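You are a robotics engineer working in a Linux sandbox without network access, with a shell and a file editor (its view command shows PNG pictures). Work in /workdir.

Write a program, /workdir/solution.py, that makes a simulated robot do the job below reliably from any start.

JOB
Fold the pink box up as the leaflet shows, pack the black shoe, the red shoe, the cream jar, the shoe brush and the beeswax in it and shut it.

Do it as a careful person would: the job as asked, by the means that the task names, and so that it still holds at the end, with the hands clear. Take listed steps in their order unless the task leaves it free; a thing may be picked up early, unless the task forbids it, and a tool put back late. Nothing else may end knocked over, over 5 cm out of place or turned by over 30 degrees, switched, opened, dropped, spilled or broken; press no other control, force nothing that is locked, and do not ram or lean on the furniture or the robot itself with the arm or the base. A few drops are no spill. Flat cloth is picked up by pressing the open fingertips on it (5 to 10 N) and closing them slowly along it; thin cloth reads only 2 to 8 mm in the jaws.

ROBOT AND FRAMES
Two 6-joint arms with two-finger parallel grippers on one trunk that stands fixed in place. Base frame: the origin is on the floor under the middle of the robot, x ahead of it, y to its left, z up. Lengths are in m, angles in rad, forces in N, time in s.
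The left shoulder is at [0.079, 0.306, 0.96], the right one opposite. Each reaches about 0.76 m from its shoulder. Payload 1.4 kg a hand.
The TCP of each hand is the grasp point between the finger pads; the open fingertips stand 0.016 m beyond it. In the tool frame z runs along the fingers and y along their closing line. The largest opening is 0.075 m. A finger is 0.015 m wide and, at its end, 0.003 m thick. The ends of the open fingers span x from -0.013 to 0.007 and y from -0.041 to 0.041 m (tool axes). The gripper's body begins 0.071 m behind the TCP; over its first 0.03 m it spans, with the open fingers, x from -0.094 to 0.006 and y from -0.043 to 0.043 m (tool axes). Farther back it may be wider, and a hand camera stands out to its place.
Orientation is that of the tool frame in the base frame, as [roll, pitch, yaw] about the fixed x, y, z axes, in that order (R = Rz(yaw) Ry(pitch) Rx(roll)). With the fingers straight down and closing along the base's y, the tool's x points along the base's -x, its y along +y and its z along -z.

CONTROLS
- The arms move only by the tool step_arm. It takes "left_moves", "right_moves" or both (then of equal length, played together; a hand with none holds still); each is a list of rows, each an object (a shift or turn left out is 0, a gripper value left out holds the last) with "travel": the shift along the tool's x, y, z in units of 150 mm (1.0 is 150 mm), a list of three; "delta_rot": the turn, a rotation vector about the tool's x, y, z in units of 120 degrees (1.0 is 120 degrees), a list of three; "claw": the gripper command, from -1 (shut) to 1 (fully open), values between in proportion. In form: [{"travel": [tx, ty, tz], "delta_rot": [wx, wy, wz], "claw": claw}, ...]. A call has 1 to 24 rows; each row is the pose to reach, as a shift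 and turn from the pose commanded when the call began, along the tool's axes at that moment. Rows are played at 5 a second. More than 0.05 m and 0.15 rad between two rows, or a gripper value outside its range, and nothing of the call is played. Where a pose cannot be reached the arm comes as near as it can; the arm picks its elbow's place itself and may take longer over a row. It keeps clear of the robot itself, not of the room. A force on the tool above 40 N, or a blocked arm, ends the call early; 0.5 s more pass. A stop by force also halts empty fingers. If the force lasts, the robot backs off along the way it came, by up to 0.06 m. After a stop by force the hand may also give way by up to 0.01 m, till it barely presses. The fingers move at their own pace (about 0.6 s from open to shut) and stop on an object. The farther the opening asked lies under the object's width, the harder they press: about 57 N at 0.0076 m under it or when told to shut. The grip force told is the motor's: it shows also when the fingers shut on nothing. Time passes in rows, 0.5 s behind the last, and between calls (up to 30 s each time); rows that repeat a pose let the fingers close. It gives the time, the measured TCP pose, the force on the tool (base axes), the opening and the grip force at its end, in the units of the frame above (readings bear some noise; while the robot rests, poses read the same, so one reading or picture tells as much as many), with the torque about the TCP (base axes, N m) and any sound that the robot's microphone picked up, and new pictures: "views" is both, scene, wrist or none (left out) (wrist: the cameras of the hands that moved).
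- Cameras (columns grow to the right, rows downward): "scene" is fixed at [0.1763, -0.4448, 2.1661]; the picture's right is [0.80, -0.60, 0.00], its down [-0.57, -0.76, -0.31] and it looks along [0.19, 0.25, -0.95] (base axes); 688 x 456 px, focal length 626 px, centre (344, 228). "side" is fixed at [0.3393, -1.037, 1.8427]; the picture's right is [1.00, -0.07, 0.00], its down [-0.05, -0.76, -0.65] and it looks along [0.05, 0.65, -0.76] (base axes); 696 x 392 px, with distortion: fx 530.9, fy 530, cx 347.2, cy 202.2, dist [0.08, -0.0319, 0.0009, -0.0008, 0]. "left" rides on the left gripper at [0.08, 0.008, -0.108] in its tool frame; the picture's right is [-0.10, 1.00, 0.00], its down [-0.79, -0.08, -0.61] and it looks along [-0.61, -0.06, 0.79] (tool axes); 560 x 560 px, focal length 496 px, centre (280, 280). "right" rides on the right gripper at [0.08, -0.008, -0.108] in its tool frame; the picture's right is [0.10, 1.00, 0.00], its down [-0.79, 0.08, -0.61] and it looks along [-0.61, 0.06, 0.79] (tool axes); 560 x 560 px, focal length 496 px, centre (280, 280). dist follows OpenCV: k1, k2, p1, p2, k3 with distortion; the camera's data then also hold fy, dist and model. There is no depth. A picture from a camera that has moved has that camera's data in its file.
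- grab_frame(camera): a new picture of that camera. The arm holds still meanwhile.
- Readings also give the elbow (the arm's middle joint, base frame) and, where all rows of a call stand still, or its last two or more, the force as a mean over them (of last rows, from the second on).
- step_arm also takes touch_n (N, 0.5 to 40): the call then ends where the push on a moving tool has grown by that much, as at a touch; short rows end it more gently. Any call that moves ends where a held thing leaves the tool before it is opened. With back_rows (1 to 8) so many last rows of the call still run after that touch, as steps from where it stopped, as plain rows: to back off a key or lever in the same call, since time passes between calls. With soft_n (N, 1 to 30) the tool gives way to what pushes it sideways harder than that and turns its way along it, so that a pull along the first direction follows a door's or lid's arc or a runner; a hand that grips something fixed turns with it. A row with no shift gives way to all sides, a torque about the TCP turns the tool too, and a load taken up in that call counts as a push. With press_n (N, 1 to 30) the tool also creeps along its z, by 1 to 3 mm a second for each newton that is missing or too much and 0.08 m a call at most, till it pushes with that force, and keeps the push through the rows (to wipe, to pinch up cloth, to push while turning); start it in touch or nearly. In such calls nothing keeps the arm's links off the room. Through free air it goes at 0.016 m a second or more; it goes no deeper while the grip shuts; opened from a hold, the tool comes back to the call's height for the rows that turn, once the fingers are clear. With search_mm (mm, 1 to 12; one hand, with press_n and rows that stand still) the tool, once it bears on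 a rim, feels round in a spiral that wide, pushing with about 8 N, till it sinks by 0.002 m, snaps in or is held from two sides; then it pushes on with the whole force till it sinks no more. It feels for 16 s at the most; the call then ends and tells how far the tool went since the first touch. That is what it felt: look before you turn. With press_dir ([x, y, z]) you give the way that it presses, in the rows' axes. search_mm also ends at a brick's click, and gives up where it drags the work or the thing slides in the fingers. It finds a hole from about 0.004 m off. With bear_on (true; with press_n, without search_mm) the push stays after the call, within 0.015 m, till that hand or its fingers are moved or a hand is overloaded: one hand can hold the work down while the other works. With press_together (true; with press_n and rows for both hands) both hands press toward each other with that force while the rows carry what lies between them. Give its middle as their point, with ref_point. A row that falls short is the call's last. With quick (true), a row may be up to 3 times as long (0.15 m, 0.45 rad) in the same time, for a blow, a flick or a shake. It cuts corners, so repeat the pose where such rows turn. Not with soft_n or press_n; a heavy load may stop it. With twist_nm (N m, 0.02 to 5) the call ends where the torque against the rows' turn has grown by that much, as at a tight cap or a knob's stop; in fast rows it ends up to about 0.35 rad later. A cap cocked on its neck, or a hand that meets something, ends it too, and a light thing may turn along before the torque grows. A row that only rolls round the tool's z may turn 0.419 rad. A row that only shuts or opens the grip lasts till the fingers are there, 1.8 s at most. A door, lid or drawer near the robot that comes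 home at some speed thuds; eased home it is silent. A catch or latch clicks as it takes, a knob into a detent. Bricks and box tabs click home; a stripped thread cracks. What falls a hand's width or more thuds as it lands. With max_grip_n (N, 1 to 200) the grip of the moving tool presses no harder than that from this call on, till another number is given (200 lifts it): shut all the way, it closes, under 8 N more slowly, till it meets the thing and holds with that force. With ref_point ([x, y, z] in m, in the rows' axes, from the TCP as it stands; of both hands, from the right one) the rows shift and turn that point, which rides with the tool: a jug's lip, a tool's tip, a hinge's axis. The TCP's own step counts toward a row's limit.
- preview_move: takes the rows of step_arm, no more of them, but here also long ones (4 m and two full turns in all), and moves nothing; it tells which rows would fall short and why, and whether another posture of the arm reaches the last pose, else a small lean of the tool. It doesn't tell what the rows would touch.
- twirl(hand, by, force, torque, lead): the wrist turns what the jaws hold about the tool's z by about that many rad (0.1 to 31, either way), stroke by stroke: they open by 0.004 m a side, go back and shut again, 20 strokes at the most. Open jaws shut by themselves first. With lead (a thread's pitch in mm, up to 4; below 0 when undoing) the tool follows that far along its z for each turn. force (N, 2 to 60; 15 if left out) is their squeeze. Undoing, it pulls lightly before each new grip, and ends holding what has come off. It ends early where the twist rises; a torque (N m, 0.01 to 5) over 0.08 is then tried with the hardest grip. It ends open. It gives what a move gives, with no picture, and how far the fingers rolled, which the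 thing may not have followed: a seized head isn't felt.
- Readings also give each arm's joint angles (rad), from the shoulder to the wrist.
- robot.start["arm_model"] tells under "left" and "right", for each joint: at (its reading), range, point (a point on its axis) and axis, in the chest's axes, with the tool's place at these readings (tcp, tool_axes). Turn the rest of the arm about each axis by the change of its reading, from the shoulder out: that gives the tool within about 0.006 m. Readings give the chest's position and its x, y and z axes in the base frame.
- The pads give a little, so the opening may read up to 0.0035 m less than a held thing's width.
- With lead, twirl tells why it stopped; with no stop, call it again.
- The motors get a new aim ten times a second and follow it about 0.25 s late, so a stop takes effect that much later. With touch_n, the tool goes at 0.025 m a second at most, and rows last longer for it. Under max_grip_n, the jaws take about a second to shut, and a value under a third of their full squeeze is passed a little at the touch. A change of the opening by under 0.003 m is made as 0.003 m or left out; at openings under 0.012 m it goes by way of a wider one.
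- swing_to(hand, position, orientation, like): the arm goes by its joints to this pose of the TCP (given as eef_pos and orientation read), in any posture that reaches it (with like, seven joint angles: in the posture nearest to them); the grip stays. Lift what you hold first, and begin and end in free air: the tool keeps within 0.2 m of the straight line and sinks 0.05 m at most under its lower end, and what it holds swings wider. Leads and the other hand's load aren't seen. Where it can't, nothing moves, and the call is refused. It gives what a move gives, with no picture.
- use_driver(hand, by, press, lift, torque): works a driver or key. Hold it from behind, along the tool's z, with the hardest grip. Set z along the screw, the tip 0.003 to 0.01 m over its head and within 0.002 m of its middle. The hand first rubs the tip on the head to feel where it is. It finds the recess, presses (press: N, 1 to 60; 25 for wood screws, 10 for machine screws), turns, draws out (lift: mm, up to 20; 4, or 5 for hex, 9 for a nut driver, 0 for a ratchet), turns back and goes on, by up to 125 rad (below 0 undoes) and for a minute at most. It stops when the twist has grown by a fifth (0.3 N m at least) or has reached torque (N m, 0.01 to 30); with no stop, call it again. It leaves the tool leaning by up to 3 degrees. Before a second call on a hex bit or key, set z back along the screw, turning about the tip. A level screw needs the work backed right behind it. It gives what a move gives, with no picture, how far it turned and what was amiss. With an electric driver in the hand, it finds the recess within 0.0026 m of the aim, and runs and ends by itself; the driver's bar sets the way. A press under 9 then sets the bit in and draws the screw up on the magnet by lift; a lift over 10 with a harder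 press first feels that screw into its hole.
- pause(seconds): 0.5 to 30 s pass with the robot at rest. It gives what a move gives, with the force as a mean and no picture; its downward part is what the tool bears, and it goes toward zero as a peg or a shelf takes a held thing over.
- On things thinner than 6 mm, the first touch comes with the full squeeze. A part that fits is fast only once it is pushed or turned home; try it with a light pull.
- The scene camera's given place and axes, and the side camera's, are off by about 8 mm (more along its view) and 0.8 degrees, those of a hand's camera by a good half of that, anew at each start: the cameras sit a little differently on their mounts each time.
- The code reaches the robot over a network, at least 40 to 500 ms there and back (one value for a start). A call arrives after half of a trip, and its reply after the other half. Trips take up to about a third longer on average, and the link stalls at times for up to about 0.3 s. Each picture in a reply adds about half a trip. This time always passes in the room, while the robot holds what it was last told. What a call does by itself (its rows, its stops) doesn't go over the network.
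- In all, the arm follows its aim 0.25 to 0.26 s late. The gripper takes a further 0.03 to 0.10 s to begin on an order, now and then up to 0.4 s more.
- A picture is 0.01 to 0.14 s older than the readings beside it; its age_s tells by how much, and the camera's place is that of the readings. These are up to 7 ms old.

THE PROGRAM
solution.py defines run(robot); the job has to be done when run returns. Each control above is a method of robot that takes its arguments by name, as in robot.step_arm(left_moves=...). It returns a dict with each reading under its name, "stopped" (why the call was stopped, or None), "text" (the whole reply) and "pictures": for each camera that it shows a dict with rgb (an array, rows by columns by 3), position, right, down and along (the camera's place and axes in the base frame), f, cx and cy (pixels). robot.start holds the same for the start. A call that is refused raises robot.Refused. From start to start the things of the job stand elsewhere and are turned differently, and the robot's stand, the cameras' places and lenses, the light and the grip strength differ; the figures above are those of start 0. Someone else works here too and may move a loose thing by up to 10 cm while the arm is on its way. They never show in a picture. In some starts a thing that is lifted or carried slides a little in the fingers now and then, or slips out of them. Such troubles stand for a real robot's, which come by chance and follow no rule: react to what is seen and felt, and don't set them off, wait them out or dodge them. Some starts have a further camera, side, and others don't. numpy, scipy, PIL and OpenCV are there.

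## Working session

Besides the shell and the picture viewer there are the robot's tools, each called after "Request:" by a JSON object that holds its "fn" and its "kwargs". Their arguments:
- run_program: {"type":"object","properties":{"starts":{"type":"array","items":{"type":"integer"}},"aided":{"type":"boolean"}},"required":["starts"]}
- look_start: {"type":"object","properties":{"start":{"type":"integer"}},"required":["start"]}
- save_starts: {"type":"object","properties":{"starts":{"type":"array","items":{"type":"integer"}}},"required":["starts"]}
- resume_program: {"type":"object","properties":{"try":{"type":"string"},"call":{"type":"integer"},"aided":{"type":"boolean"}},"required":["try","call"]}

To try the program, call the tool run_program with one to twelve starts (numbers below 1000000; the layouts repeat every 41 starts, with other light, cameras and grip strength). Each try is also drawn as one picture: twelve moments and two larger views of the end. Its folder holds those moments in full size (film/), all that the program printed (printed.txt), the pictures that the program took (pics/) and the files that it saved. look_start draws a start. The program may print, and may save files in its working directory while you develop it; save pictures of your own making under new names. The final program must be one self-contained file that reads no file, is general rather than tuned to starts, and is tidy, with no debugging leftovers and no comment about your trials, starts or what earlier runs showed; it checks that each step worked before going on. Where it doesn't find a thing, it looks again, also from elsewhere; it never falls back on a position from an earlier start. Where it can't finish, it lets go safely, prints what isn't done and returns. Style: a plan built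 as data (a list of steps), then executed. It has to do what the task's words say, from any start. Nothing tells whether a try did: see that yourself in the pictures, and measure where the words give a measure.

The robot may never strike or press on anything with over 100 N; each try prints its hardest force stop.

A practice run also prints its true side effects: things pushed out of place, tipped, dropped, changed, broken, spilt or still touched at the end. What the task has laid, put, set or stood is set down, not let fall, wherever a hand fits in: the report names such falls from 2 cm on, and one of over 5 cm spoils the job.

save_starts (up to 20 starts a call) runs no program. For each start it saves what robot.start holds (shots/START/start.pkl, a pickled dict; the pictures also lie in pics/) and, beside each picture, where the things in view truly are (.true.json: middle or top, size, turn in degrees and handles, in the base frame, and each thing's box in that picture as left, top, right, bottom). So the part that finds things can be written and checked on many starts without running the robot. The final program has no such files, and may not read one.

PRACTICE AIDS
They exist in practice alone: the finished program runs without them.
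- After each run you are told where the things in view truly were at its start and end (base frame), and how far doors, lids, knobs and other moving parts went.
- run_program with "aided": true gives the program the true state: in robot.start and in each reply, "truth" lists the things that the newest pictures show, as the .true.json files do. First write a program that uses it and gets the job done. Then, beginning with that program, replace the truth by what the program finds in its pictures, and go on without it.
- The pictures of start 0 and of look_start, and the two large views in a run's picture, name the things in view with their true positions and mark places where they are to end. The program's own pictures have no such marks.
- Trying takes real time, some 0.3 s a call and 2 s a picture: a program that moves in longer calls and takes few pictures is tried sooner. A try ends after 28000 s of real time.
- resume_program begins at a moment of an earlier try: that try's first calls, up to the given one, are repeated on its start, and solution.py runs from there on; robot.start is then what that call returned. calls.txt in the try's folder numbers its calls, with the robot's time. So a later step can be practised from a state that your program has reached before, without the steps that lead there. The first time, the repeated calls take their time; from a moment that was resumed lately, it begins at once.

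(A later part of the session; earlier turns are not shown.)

View /workdir/runs/109_start242/film.png

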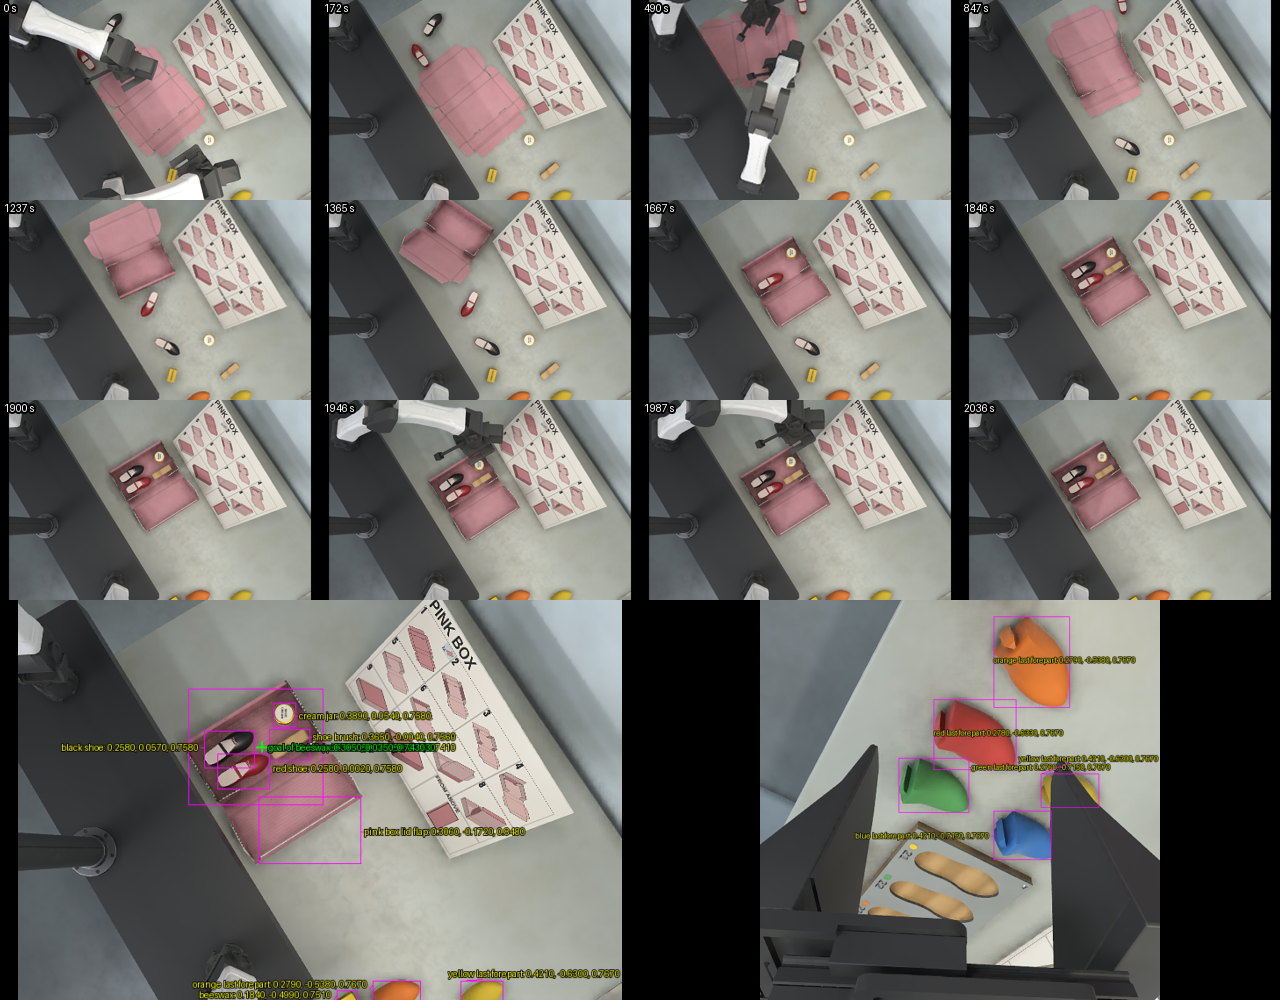

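```bash
cd /workdir && ls && wc -l src/*
```

```text
__pycache__
alldry.sh
ck.py
dev.py
dry.py
dryrun.py
ed.py
empty.py
final.py
fit1.py
fit2.py
gs.py
hin.py
lf.py
lib0.py
lib1.py
lib2.py
lk.py
log.pkl
maps.py
mk.sh
mont.py
off1.py
off2.py
off3.py
off4.py
off5.py
old
pics
q1.py
rl.py
runs
sb.sh
scan1.py
scan2.py
sd.py
shots
solution.py
src
start0
stats.py
summ.py
t0.py
t1.py
t2.py
t3.py
t5.py
t6.py
t7.py
t_drag.py
t_drag2.py
t_drag3.py
t_edge.py
t_fit.py
t_hope.py
t_re.py
tab.py
tk.sh
tk2.py
top.py
v
vdev.py
wt.py
x1.py
x2.py
x3.py
x4.py
x5.py
y1.py
y10.py
y11.py
y2.py
y3.py
y4.py
y5.py
y6.py
y7.py
y8.py
y9.py
z1.py
z2.py
   257 src/a_geom.py
    98 src/b_box.py
   220 src/c_arm.py
   295 src/d_see.py
   126 src/d_things.py
   220 src/e_start.py
   198 src/f_plan.py
   438 src/g_fold.py
   262 src/h_pack.py
   167 src/i_move.py
   199 src/j_shut.py
   216 src/k_run.py
  2696 total
```

```bash
cd /workdir && cat src/h_pack.py
```

```text
# ---------------------------------------------------------------- handling the things

SLOTS = {"black shoe": (47, -24, 0), "red shoe": (47, 32, 0), "cream jar": (-82, -20, 0),
         "shoe brush": (-62, 40, 0), "beeswax": (-35, -20, 90)}
HOVER, HOPELESS = 80.0, -8.0


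class Grasp(Way):
    """The jaws take a thing across, pitched along it. If they come skewed or tilted, they turn it their way as they shut."""

    def __init__(self, name, across, pitch, along, skew=0, tilt=0, play=15):
        long, wide, high = THINGS[name]
        self.frame, self.kind = np.eye(4), (across % 180 * (long > wide), pitch, along)
        self.width = long if abs(sin(across)) > 0.9 else wide
        self.gap = min(self.width / cos(skew) + 2 * play, OPEN)
        spot = shift(z=max(high / 2, 14, 12 + self.gap / 2 * abs(sin(tilt)))) @ rz(across) @ shift(along)
        hand = DOWN @ ry(pitch) @ shift(z=10 - TIP)
        self.held, self.turn = spot @ hand, rz(skew) @ spot @ rx(tilt) @ hand
        self.cost = abs(pitch) / 10 + abs(skew) / 4 + abs(tilt) / 3 + abs(along) / 6 + (15 - play) / 4 + (self.width > wide)

    def at(self, height, gap):
        return Pose(self.frame @ shift(z=height) @ self.turn, gap)

    def outline(self):
        return [self.at(height, self.gap) for height in (HOVER, 35, 0)]


@functools.cache
def grasps(name, plain):
    """The ways to pick a thing up, plain or of all kinds, and the ways to set it down."""
    long, wide, _ = THINGS[name]
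    turns = range(0, 360, 30 if long == wide else 90 if long < 60 else 180)
    choices = list(itertools.product(turns, range(-45, 46, 15), (0,) if plain or name != "shoe brush" else (0, -17, 17)))
    skews = (0,) if long == wide else (0, -15, 15, -30, 30)
    manners = itertools.product(skews, (0,) if plain else (0, -12, 12, -24, 24), (15,) if plain else (15, 5))
    picks = [Grasp(name, *choice, *manner) for manner in manners for choice in choices]
    return Ways(picks, NOTHING), [Grasp(name, *choice, play=1) for choice in choices]


class Transfers:
    """The ways in which either hand can pick a thing up, to choose from for a goal."""

    def __init__(self, cell, name, obstacles):
        for plain in (True, False):
            picks, places = grasps(name, plain)
            found = {arm: picks.open_to(arm, cell.things[name], obstacles, -3 if plain else 4) for arm in cell.arms.values()}
            self.hope = max((room - pick.cost for options in found.values() for pick, room, _ in options), default=-np.inf)
            if self.hope > 8:
                break
        self.allowance = np.clip(8 - self.hope, 0, 30)      # a thing that is hard to take is taken all the same
        self.options, self.easy = [], False
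        for arm, options in found.items():
            best = {pick.kind: (room, pick.given(arm, cell.things[name])) for pick, room, _ in reversed(options)}
            if best:
                self.options.append((arm, best, Ways([place for place in places if place.kind in best], NOTHING)))
            self.easy |= plain and any(abs(pick.kind[1]) <= 15 and room > 7 for room, pick in best.values())

    def best(self, goal, obstacles, least, spare):
        """The best score above the least, and the pick and the place that have it."""
        best = least, []
        for arm, picks, places in self.options:
            for place, room, _ in places.open_to(arm, goal, obstacles, spare):
                its_room, pick = picks[place.kind]
                score = min(min(room, its_room) - pick.cost + self.allowance, room)
                if score > best[0]:
                    best = score, [pick, place.given(arm, goal)]
        return best


def look_for(cell, view, name, expected):
    """A thing's pose near where it is expected, turned as little from that as can be. A grazing view tells nothing."""
    score, seen = see_thing(view, cell.world, name, [expected[:2, 3]], 26, expected[2, 3] - TABLE)
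    print("  look", name, "%.2f" % score, None if seen is None else place_of(seen) - place_of(expected), "%.0f" % steepness(cell.world.camera(view)[:3, 3], expected[:3, 3]))  #D
    if score > LIKELY[name] and steepness(cell.world.camera(view)[:3, 3], expected[:3, 3]) > 38:
        return shift(*seen[:3, 3]) @ rz(place_of(expected)[2] + wrap(place_of(seen)[2] - place_of(expected)[2], min(LOOKS[name][3], 180)))


def aim_at(cell, view, name, pick):
    """Make sure that the thing still lies where the pick expects it, and let the pick follow it."""
    seen = look_for(cell, view, name, pick.frame)
    if seen is None:
        del cell.things[name]
    else:
        cell.things[name] = seen
    expect(seen is not None and (apart(seen, pick.frame) < (20, 20)).all(), f"the {name} is not where it was")
    pick.frame = seen


def pick_up(cell, name, pick):
    arm = pick.arm
    park(cell, OTHER[arm.hand])
    aim_at(cell, peek(arm, apply(pick.frame, (0, 0, 15)), pick.at(HOVER, OPEN).tool), name, pick)
    travel(arm, pick.at(HOVER, pick.gap))
    arm.move(pick.at(45, pick.gap))
    if steepness(apply(arm.tool(), EYE), pick.frame[:3, 3]) > 45:
        aim_at(cell, cell.look(arm.hand), name, pick)
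        arm.move(pick.at(40, pick.gap))
    arm.settle(1.5)
    arm.move(pick.at(0, pick.gap), step=12)
    show("astride", pick)
    expect(pick.miss()[2] < 6, f"the fingers came down on the {name}")
    arm.move(*[pick.at(0, 0.0)] * 7, max_grip_n=20)
    show("gripped", pick)
    expect(0.68 * pick.width < arm.gap() < pick.width + 9, f"the {name} is not between the jaws")
    arm.load = apply(inverse(pick.held), thing_points(name))
    arm.move(pick.at(15, 0.0), pick.at(50, 0.0), step=15, holding=True)


def set_down(cell, name, place):
    """Lower the thing to its place, allowing for how it has slid in the jaws. Tells whether it is seen to lie there."""
    arm, goal = place.arm, place.frame
    travel(arm, place.at(50, 0.0))
    arm.settle(1.5)
    expect(arm.gap() > 10, f"the {name} slipped from the jaws")
    held = arm.tool() @ inverse(place.held)
    held = box_at(*place_of(held)) @ shift(z=held[2, 3] - TABLE)
    seen = look_for(cell, cell.look(arm.hand), name, held)
    if seen is not None:
        slid, turned = apply(inverse(arm.tool()), seen[:3, 3]) - apply(inverse(arm.tool()), held[:3, 3]), apart(seen, held)[1]
        if abs(slid[1]) < 5 and turned < 16 and max(length(slid), turned) > 3:
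            place.frame = goal @ inverse(seen) @ held
    cell.things[name] = goal
    arm.move(place.at(40, 0.0), place.at(10, 0.0), place.at(-2, 0.0), step=10, holding=True)
    show("down", place)
    expect(place.miss()[2] < 13, f"the {name} did not come down to its place")
    gap = arm.gap() + 10
    arm.move(*[place.at(-1, gap)] * 3, max_grip_n=200)
    arm.load = None
    arm.move(place.at(35, gap), place.at(HOVER, gap), step=15)
    seen = look_for(cell, cell.look(arm.hand), name, goal)
    if seen is not None and (apart(seen, goal) < (20, 25)).all():
        cell.things[name] = seen
        return True
    return False


def slots(cell, name, box):
    """A thing's places in the box: one, or two while it is empty. At the first the shoes lie to the left."""
    ends = [np.sign(pose[0, 3] * SLOTS[other][0]) for other, pose in cell.packed.items()][:1]
    x, y, yaw = SLOTS[name]
    return [box @ shift(x * end, y, CARD) @ rz(yaw) for end in ends or np.copysign(1, box[1, 0]) * np.array([1, -1])]


def take_stock(cell):
    """Count as packed what lies in the folded box, near enough to its place there."""
    box = cell.world.box()
    for name, pose in list(cell.things.items()) if cell.world.angle("inner wall") > 80 else ():
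        if any((apart(pose, slot, min(LOOKS[name][3], 180)) < (22, 28)).all() for slot in slots(cell, name, box)):
            cell.packed[name] = shift(z=CARD) @ inverse(box) @ box_at(*place_of(cell.things.pop(name)))


def transfer(cell, name, pick, place):
    """Take a thing into the box or to another place on the table; if it will not go there, take it back."""
    pick_up(cell, name, pick)
    del cell.things[name]
    try:
        if set_down(cell, name, place):
            take_stock(cell)
    except (Stuck, cell.robot.Refused):
        cell.things.pop(name, None)
        if pick.arm.load is not None and pick.arm.gap() > 10:
            set_down(cell, name, pick)
        raise
    cell.put_aside.add(name)


class Drag(Hold):
    """Shut fingertips press on a thing that cannot be taken where it lies, and draw it toward the table's middle."""

    def drawn(self, height, share=0.0):
        return self.at(height, share).moved(shift(*60 * self.frame[:3, 0]))

    def outline(self):
        return [self.at(HOVER), self.at(35), self.at(5), self.drawn(5), self.drawn(HOVER)]


def ways_out(cell, name):
    """The way to drag a thing, if it has room to come along and has not been dragged enough."""
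    (x, y, _), obstacles = place_of(cell.things[name]), cell.obstacles(name)
    frame = box_at(x, y, bearing(380 - x, -y / 3))
    drawn = apply(cell.things[name], thing_points(name)) + 55 * frame[:3, 0]
    if cell.drawn.count(name) > 1 or cKDTree(obstacles[obstacles[:, 2] > TABLE + 8]).query(drawn)[0].min() < 8:
        return []
    drags = Ways([Drag((6, 0), roll, lean, (2, 0, -3), 0.0) for roll in range(0, 360, 30) for lean in range(-45, 46, 15)], NOTHING)
    options = [(room - drag.cost, [drag.given(arm, frame)])
               for arm in cell.arms.values() for drag, room, _ in drags.open_to(arm, frame, obstacles)]
    return max(options, key=lambda option: option[0], default=(0, []))[1]


def draw_out(cell, name, drag):
    arm = drag.arm
    park(cell, OTHER[arm.hand])
    travel(arm, drag.at(HOVER))
    arm.move(drag.at(40))
    arm.settle(1.5)
    for height in range(THINGS[name][2] - 3, 0, -4):
        arm.move(drag.at(height), step=6)
        show(("drag", height), drag)
        if arm.push()[2] < -2:
            break
    arm.move(drag.at(height, 1), drag.drawn(height, 1), step=6)
    show("drawn", drag)
    arm.move(drag.drawn(height), drag.drawn(HOVER), step=12)
    cell.things[name] = shift(*45 * drag.frame[:3, 0]) @ cell.things[name]
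    cell.drawn.append(name)


def unhem(cell, name, least=HOPELESS):
    """Draw a thing out if the jaws can hardly take it where it lies."""
    if name in cell.things and Transfers(cell, name, cell.obstacles(name)).hope < least:
        for drag in ways_out(cell, name):
            draw_out(cell, name, drag)
            survey(cell)


class Space:
    """The part of the table that the box and the hands are going to need."""

    def __init__(self, cell, boxes, poses=()):
        points = surface(cell.world.angles(), lowest=0)
        floor = np.r_[points[points[:, 2] < 50, :2], grid(range(-100, 101, 25), range(-50, 51, 25))]
        floor = apply(np.array([cell.world.box(), *boxes]), np.c_[floor, np.zeros(len(floor))])[..., :2]
        self.floor, self.poses = cKDTree(floor.reshape(-1, 2)), stack(poses) if poses else None

    def room(self, points):
        """How much room a thing, given as points, leaves."""
        room = self.floor.query(points[:, :2])[0].min() - 14
        return room if self.poses is None else min(room, hand_clearance(self.poses.tool, self.poses.gap, points).min() - 6)


def ways_aside(cell, name, space):
    """The pick and place that take a thing out of a space: far from the table's middle, but in easy reach."""
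    obstacles = cell.obstacles(name)
    goals = box_at(*grid(np.arange(cell.near_edge + 34, 600, 25), np.arange(cell.left_edge - 34, -600, -25), range(0, 180, 30)).T)
    points = apply(goals, thing_points(name)[::3])
    crowding = np.maximum(45 - cKDTree(obstacles).query(points, distance_upper_bound=50)[0].min(1), 0)
    reach = np.min([length(goals[:, :2, 3] - foot[:2, 3]) for foot in FOOT.values()], 0)
    costs = np.maximum(400 - length(goals[:, :2, 3] - (390, 0)), 0) / 15 + crowding / 4 + np.maximum(abs(reach - 340) - 120, 0) / 8
    usable = (cell.inside_table(points).min(1) > 8) & (crowding < 25) & (space.floor.query(points[..., :2], distance_upper_bound=30)[0].min(1) > 24)
    transfers, best = Transfers(cell, name, obstacles), (-np.inf, [])
    for i in sorted(np.flatnonzero(usable), key=costs.__getitem__):
        if min(transfers.hope + transfers.allowance, 14) - costs[i] <= best[0]:
            break
        if space.room(points[i]) > 10:
            score, ways = transfers.best(goals[i], obstacles, max(best[0] + costs[i], 0), -10)
            best = max(best, (min(score, 14) - costs[i] if ways else -np.inf, ways), key=lambda option: option[0])
    if best[1]: print("== aside", name, "%.0f" % best[0], best[1][0].arm.hand, place_of(cell.things[name]), place_of(best[1][1].frame))  #D
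    return best[1]


def make_room(cell, space):
    """Put aside what lies in a space; tells whether anything did."""
    rooms = {name: space.room(apply(pose, thing_points(name))) for name, pose in cell.things.items()}
    crowding = sorted((name for name in rooms if rooms[name] < 0), key=rooms.get, reverse=True)
    for name in crowding:
        unhem(cell, name)
        ways = ways_aside(cell, name, space)
        expect(ways, f"there is no place to put the {name} aside")
        transfer(cell, name, *ways)
    return bool(crowding)
```

```bash
cd /workdir && cat src/a_geom.py src/b_box.py
```

```text
"""Fold the pink box from its flat blank, pack five things into it and shut it.

Lengths are in mm and poses are 4x4 matrices. Angles are in degrees, but for joint angles (rad).
The geometry works on whole arrays of poses at once.
"""
import contextlib
import copy
import functools
import itertools
import re

import cv2
import numpy as np
from scipy.ndimage import map_coordinates, maximum_filter1d
from scipy.spatial import cKDTree
from scipy.spatial.transform import Rotation

HANDS = ("left", "right")
OTHER = {"left": "right", "right": "left"}
SIDE = {"left": 1, "right": -1}
TABLE = 740.0
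ENDS = ("left", "right")
NOTHING = np.zeros((0, 3))
THINGS = {"black shoe": (112, 45, 30), "red shoe": (112, 45, 30), "cream jar": (44, 44, 30),
          "shoe brush": (85, 26, 26), "beeswax": (50, 30, 22)}
ROUNDNESS = {"black shoe": 2.5, "red shoe": 2.5, "cream jar": 2}       # the norm in which an outline is a circle


class Stuck(Exception):
    """A step cannot be finished."""


def expect(condition, trouble):
    if not condition:
        raise Stuck(trouble)


# ---------------------------------------------------------------- poses

def sin(degrees):
    return np.sin(np.radians(degrees))


def cos(degrees):
    return np.cos(np.radians(degrees))


def bearing(x, y):
    return np.degrees(np.arctan2(y, x))


def wrap(degrees, period=360.0):
    return (degrees + period / 2) % period - period / 2


def length(vectors):
    return np.linalg.norm(vectors, axis=-1)


def unit(vectors):
    return vectors / (length(vectors)[..., None] + 1e-12)


def shift(x=0.0, y=0.0, z=0.0):
    pose = np.zeros(np.broadcast(x, y, z).shape + (1, 1)) + np.eye(4)
    pose[..., 0, 3], pose[..., 1, 3], pose[..., 2, 3] = x, y, z
    return pose


def _about(i, j, degrees):
    pose = np.zeros(np.shape(degrees) + (1, 1)) + np.eye(4)
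    pose[..., i, i] = pose[..., j, j] = cos(degrees)
    pose[..., j, i] = sin(degrees)
    pose[..., i, j] = -pose[..., j, i]
    return pose


def rx(degrees):
    return _about(1, 2, degrees)


def ry(degrees):
    return _about(2, 0, degrees)


def rz(degrees):
    return _about(0, 1, degrees)


def pose_of(axes, position=(0, 0, 0)):
    pose = shift(*position)
    pose[:3, :3] = axes
    return pose


def nudge(six):
    """The pose of a shift (mm) and a rotation vector (degrees)."""
    return pose_of(cv2.Rodrigues(np.radians(six[3:6]))[0], six[:3])


def inverse(pose):
    result = pose.copy()
    result[..., :3, :3] = pose[..., :3, :3].swapaxes(-1, -2)
    result[..., :3, 3:] = -result[..., :3, :3] @ pose[..., :3, 3:]
    return result


def apply(pose, points):
    offset = pose[..., :3, 3]
    return np.asarray(points, float) @ pose[..., :3, :3].swapaxes(-1, -2) + (offset if np.ndim(points) == 1 else offset[..., None, :])


def turn_of(pose):
    return Rotation.from_matrix(pose[:3, :3]).as_rotvec(degrees=True)


def blend(a, b, share):
    step = inverse(a) @ b
    return a @ nudge(np.r_[step[:3, 3], turn_of(step)] * share)


def box_at(x, y, yaw):
    return shift(x, y, TABLE) @ rz(yaw)


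def place_of(pose):
    return np.array([*pose[:2, 3], bearing(*pose[:2, 0])])


def apart(this, that, period=360):
    """How far two things on the table are from each other, in mm and in degrees."""
    step = place_of(this) - place_of(that)
    return np.array([length(step[:2]), abs(wrap(step[2], period))])


def grid(*axes):
    return np.array(list(itertools.product(*axes)), float)


# ---------------------------------------------------------------- kinematics

DOWN = ry(180)                      # fingers straight down, closing along y
TIP = 16.0                          # the fingertips' place along the tool's z
OPEN = 75.0
UPPER_ARM, FOREARM, FOREARM_DROP, WRIST = 264.0, 245.0, 60.0, 74.0
LOWER_ARM, ELBOW_ZERO = np.hypot(FOREARM, FOREARM_DROP), 90 - bearing(FOREARM, FOREARM_DROP)
FOOT = {hand: shift(60, 300 * SIDE[hand], 960) for hand in HANDS}
LINK_STEPS = (shift(), shift(20), shift(z=UPPER_ARM), shift(FOREARM, 0, FOREARM_DROP), shift(WRIST), shift())
FLANGE = ry(90) @ shift(44.0, 0, 166.4)
AXES = (2, 1, 1, 1, 2, 0)
LOW = np.array([-2.58, -1.536, -1.536, -1.536, -1.536, -2.059])
HIGH = np.array([2.58, 2.059, 1.483, 1.536, 1.536, 2.059])
STIFFNESS = np.array([80e3, 80e3, 80e3, 10e3, 10e3, 10e3])      # N mm / rad
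FLEX = np.array([0.5, 0.5, 1.0, 15.0, 15.0, 15.0]) * 1e-6       # rad / N mm, unseen by the motors
LOAD_FLEX = 0.4 * FLEX
FRICTION = np.array([0.004, 0.0045, 0.004, 0.005, 0.005, 0.005])  # rad by which a joint trails
LINK_WEIGHTS = ((1, (0, 0, 132), 12.8), (2, (122, 0, 30), 9.8), (3, (0, 0, 0), 4.4),
                (4, (0, 0, 0), 3.9), (6, (-30, 0, -100), 7.4))


def links(hand, q):
    """The frames of the six joints and of the tool."""
    frames, frame = [], FOOT[hand]
    for step, axis, angle in zip(LINK_STEPS, AXES, np.moveaxis(np.degrees(q), -1, 0)):
        frame = frame @ step @ (rx, ry, rz)[axis](angle)
        frames.append(frame)
    return frames + [frame @ FLANGE]


def forward(hand, q):
    return links(hand, q)[6]


def solve(hand, pose):
    """The joint angles for a tool pose."""
    wrist = inverse(FOOT[hand]) @ pose @ inverse(FLANGE)
    x, y, z = np.moveaxis(wrist[..., :3, 3], -1, 0)
    swivel = bearing(x, y)
    axes = rz(-swivel) @ wrist
    pitch, yaw = bearing(axes[..., 0, 0], -axes[..., 2, 0]), np.degrees(np.arcsin(np.clip(axes[..., 1, 0], -1, 1)))
    rest = rz(-yaw) @ ry(-pitch) @ axes
    out, up = np.hypot(x, y) - 20 - WRIST * cos(pitch), z + WRIST * sin(pitch)
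    bend = np.degrees(np.arccos(np.clip((out ** 2 + up ** 2 - UPPER_ARM ** 2 - LOWER_ARM ** 2) / (2 * UPPER_ARM * LOWER_ARM), -1, 1)))
    shoulder, elbow = bearing(up, out) - bearing(UPPER_ARM + LOWER_ARM * cos(bend), LOWER_ARM * sin(bend)), bend - ELBOW_ZERO
    return np.radians(np.stack([swivel, shoulder, elbow, wrap(pitch - shoulder - elbow), yaw,
                                bearing(rest[..., 1, 1], rest[..., 2, 1])], -1))


def slack(q):
    """How far joint angles lie inside the arm's limits, in mm or in hundredths of a radian; below 0 is out of reach."""
    bend = np.maximum(np.degrees(q[..., 2]) + ELBOW_ZERO, 0)
    span = np.hypot(UPPER_ARM + LOWER_ARM * cos(bend), LOWER_ARM * sin(bend))
    return np.minimum(100 * np.minimum(q - LOW, HIGH - q).min(-1), UPPER_ARM + LOWER_ARM - 4 - span)


def torques(frames, point, force):
    """The joint torques with which the arm exerts a force at a point."""
    origins = np.stack([frame[..., :3, 3] for frame in frames[:6]], -2)
    axes = np.stack([frame[..., :3, axis] for frame, axis in zip(frames, AXES)], -2)
    return (np.cross(point[..., None, :] - origins, np.asarray(force)[..., None, :]) * axes).sum(-1)


def sag(frames):
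    """How far the links bend beyond the motors under their own weight."""
    return FLEX * sum(torques(frames, apply(frames[link], centre), (0, 0, -weight)) * (np.arange(6) <= link)
                      for link, centre, weight in LINK_WEIGHTS)


# The arm as balls (centre and radius), link by link. The jaws' balls are counted from the pad.
JAW_BALLS = np.array([(7, 1, 9, 0), (-15, 19, -19, 0), (-65, 32, -50, 0), (16, 9, -53, 2)])
LINK_BALLS = {6: np.array([(-93, 50, -69, 1), (-93, -50, -69, 1), (-59, 50, -92, 0), (-59, -50, -92, 0), (-12, 48, -81, 0),
                           (-12, -48, -81, 0), (-103, 0, -84, 2), (-28, 0, -133, 26), (-40, 0, -165, 28), (-54, 0, -153, 30),
                           (10, 0, -118, 0), (47, 0, -128, 2), (87, 0, -125, 9)]),
              4: np.array([(-4, 0, -16, 33)]),
              3: np.array([(10, 0, 0, 52), (78, 0, 60, 37), (57, 0, 59, 36), (-5, 29, 7, 26), (-5, -29, 7, 26), (72, 0, 38, 34)]),
              2: np.array([(212, 0, 52, 43), (175, 0, 53, 36), (143, 0, 75, 41), (100, 0, 59, 33), (25, 0, 68, 80), (-4, 0, 2, 62)])}
RADII = np.concatenate([JAW_BALLS, JAW_BALLS, *LINK_BALLS.values()])[:, 3].astype(np.float32)
BEHIND_HAND = slice(2 * len(JAW_BALLS) + len(LINK_BALLS[6]), None)
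BEAM = np.array([(-100, -430, 806), (162, 430, 870)])           # it carries the arms
COLUMN = 78.0                                                   # the radius of what the beam stands on
ROUND_BEAM = BEAM + [(0, 0, -24), (4, 0, 0)]                    # what the arms keep out of


def balls(frames, gap):
    jaw = JAW_BALLS[:, :3] + np.multiply.outer(gap, [(0, 0.5, 0)])
    return np.concatenate([apply(frames[6], jaw), apply(frames[6], jaw * (1, -1, 1))]
                          + [apply(frames[link], group[:, :3]) for link, group in LINK_BALLS.items()], -2).astype(np.float32)


def distance_to(block, points):
    return length(np.maximum(np.maximum(block[0] - points, points - block[1]), 0))


# The hand more finely: a finger's far edge and thickness along the tool's z, and the blocks behind the fingers.
FINGER_Z, FINGER_EDGE, FINGER_BACK = (-40, -31, -12, TIP), (-94, -45, -27, -6.3), (24, 15.4, 7.5, 2.7)
BLOCKS = np.array([((-94, -45, -90), (7, 45, -62)), ((-76, -32, -200), (-12, 32, -85)), ((0, -20, -138), (98, 20, -104))])


def hand_clearance(tool, gap, points):
    """How far the hand is from the nearest of the points."""
    if not len(points):
        return np.full(np.shape(gap), np.inf)
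    x, y, z = np.moveaxis(apply(inverse(tool), points).astype(np.float32), -1, 0)
    aside = abs(y) - np.asarray(gap)[..., None] / 2
    parts = [(0.75 * (np.interp(z, FINGER_Z, FINGER_EDGE) - x), x - 6.6, -aside, aside - np.interp(z, FINGER_Z, FINGER_BACK), z - TIP, -70 - z)]
    parts += [(low[0] - x, x - high[0], abs(y) - high[1], low[2] - z, z - high[2]) for low, high in BLOCKS.astype(np.float32)]
    return np.min([functools.reduce(np.maximum, sides).min(-1) for sides in parts], 0)


def hand_bottom(tool, gap):
    """The height of the hand's lowest point, its fingers aside."""
    up = tool[..., 2, :3]
    knuckles = np.minimum(-94 * up[..., 0], 6.6 * up[..., 0]) - abs(up[..., 1]) * (gap / 2 + 24) - 40 * up[..., 2]
    blocks = (BLOCKS * up[..., None, None, :]).min(-2).sum(-1).min(-1)
    return tool[..., 2, 3] + np.minimum(knuckles, blocks)


# ---------------------------------------------------------------- the blank

CARD = 3.0


def _mirrored(half):
    return half + [(-x, y) for x, y in reversed(half)]


def _panels():
    """name: (parent, a point of the crease, bearing away from the crease, outline), all in the flat blank."""
    panels = {
        "base": (None, None, None, _mirrored([(121.5, -70.7), (121.5, 67.4)])),
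        "front wall": ("base", (0, -70.7), -90, _mirrored([(121.7, -111.8), (121.7, -70.7)])),
        "wall top": ("front wall", (0, -111.8), -90, _mirrored([(119, -118.4), (119, -111.8)])),
        "inner wall": ("wall top", (0, -118.4), -90, _mirrored([(116.1, -158.3), (119, -118.4)])),
        "back wall": ("base", (0, 67.4), 90, _mirrored([(121.7, 67.4), (121.7, 108.5)])),
        "lid": ("back wall", (0, 108.5), 90, _mirrored([(117.4, 108.5), (117.4, 236.6)])),
        "lid flap": ("lid", (0, 236.6), 90, _mirrored([(111.9, 236.6), (100.7, 269.1)])),
    }
    for end, sign in (("left", -1), ("right", 1)):
        outward = 90 - 90 * sign
        for name, parent, crease, away, outline in (
                ("side", "base", (121.5, -1.8), outward, [(121.5, -67.4), (162.6, -67.4), (162.6, 63.8), (121.5, 63.8)]),
                ("front ear", end + " side", (142.8, -67.4), -90,
                 [(124.7, -121.2), (150.9, -121.2), (160.9, -101), (160.9, -67.4), (124.7, -67.4)]),
                ("back ear", end + " side", (142.8, 63.8), 90,
                 [(124.7, 63.8), (160.9, 63.8), (160.9, 92), (150.9, 112.2), (124.7, 112.2)]),
                ("wing", "lid", (117.4, 183.0), outward,
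                 [(117.4, 114.3), (124.5, 116), (131, 120.7), (138.5, 129.2), (150.3, 149.4), (150.3, 216.9), (117.4, 229.7)]),
                ("tab", "inner wall", None, None, [(50.6, -161.2), (82.5, -161.2), (84.5, -158.3), (48.6, -158.3)])):
            panels[f"{end} {name}"] = (parent, crease and (sign * crease[0], crease[1]), away,
                                       [(sign * x, y) for x, y in outline[::sign]])
    return panels


PANELS = _panels()
HINGES = [name for name, panel in PANELS.items() if panel[1]]
CREASE = {name: shift(*PANELS[name][1], CARD / 2) @ rz(PANELS[name][2]) for name in HINGES}
UNCREASE = {name: inverse(frame) for name, frame in CREASE.items()}


def _rim(outline, spacing=4.0):
    """Points along a counter-clockwise outline at mid thickness, and the outline's direction there."""
    points, directions = [], []
    for a, b in zip(outline, outline[1:] + outline[:1]):
        a, b = np.array([*a, CARD / 2]), np.array([*b, CARD / 2])
        count = int(length(b - a) // spacing)
        points += [a + (b - a) * (i + 0.5) / count for i in range(count)]
        directions += [unit(b - a)] * count
    return np.array(points), np.array(directions)


RIMS = {name: _rim(panel[3]) for name, panel in PANELS.items()}
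SLABS = {name: np.array([(x, y, z) for x, y in panel[3] for z in (0, CARD)]) for name, panel in PANELS.items()}
FACES = {name: rim[0][::2] for name, rim in RIMS.items()}
FACES["lid"] = np.r_[FACES["lid"], grid(range(-102, 103, 17), range(124, 222, 16), [CARD / 2])]


def unfold(box, angles):
    """The pose that carries each panel from the flat blank to its place."""
    poses = {}
    for name, (parent, crease, _, _) in PANELS.items():
        poses[name] = poses[parent] if parent else box
        if crease:
            poses[name] = poses[name] @ CREASE[name] @ ry(-angles[name]) @ UNCREASE[name]
    return poses


def crease_frame(angles, name):
    return unfold(np.eye(4), angles)[PANELS[name][0]] @ CREASE[name]


def family(*names):
    """Panels with all that hangs on them."""
    children = [child for child, panel in PANELS.items() if panel[0] in names]
    return [*names, *family(*children)] if names else []


def lineage(name):
    """A panel with all that it hangs on, but for the base."""
    return [name, *lineage(PANELS[name][0])] if PANELS[name][0] else []


def surface(angles, without=(), lowest=12.0):
    """Points on the panels that stand off the table, in the box's frame."""
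    parts = [apply(pose, FACES[name]) for name, pose in unfold(np.eye(4), angles).items() if name not in without]
    points = np.concatenate(parts)
    return points[points[:, 2] > lowest]


def thing_points(name):
    long, wide, high = THINGS[name]
    points = grid(np.linspace(-1, 1, long // 9), np.linspace(-1, 1, wide // 9), (0.1, 0.5, 1))
    points[:, :2] /= np.maximum(np.linalg.norm(points[:, :2], ROUNDNESS.get(name, np.inf), 1), 1)[:, None]
    return points * (long / 2, wide / 2, high)
```

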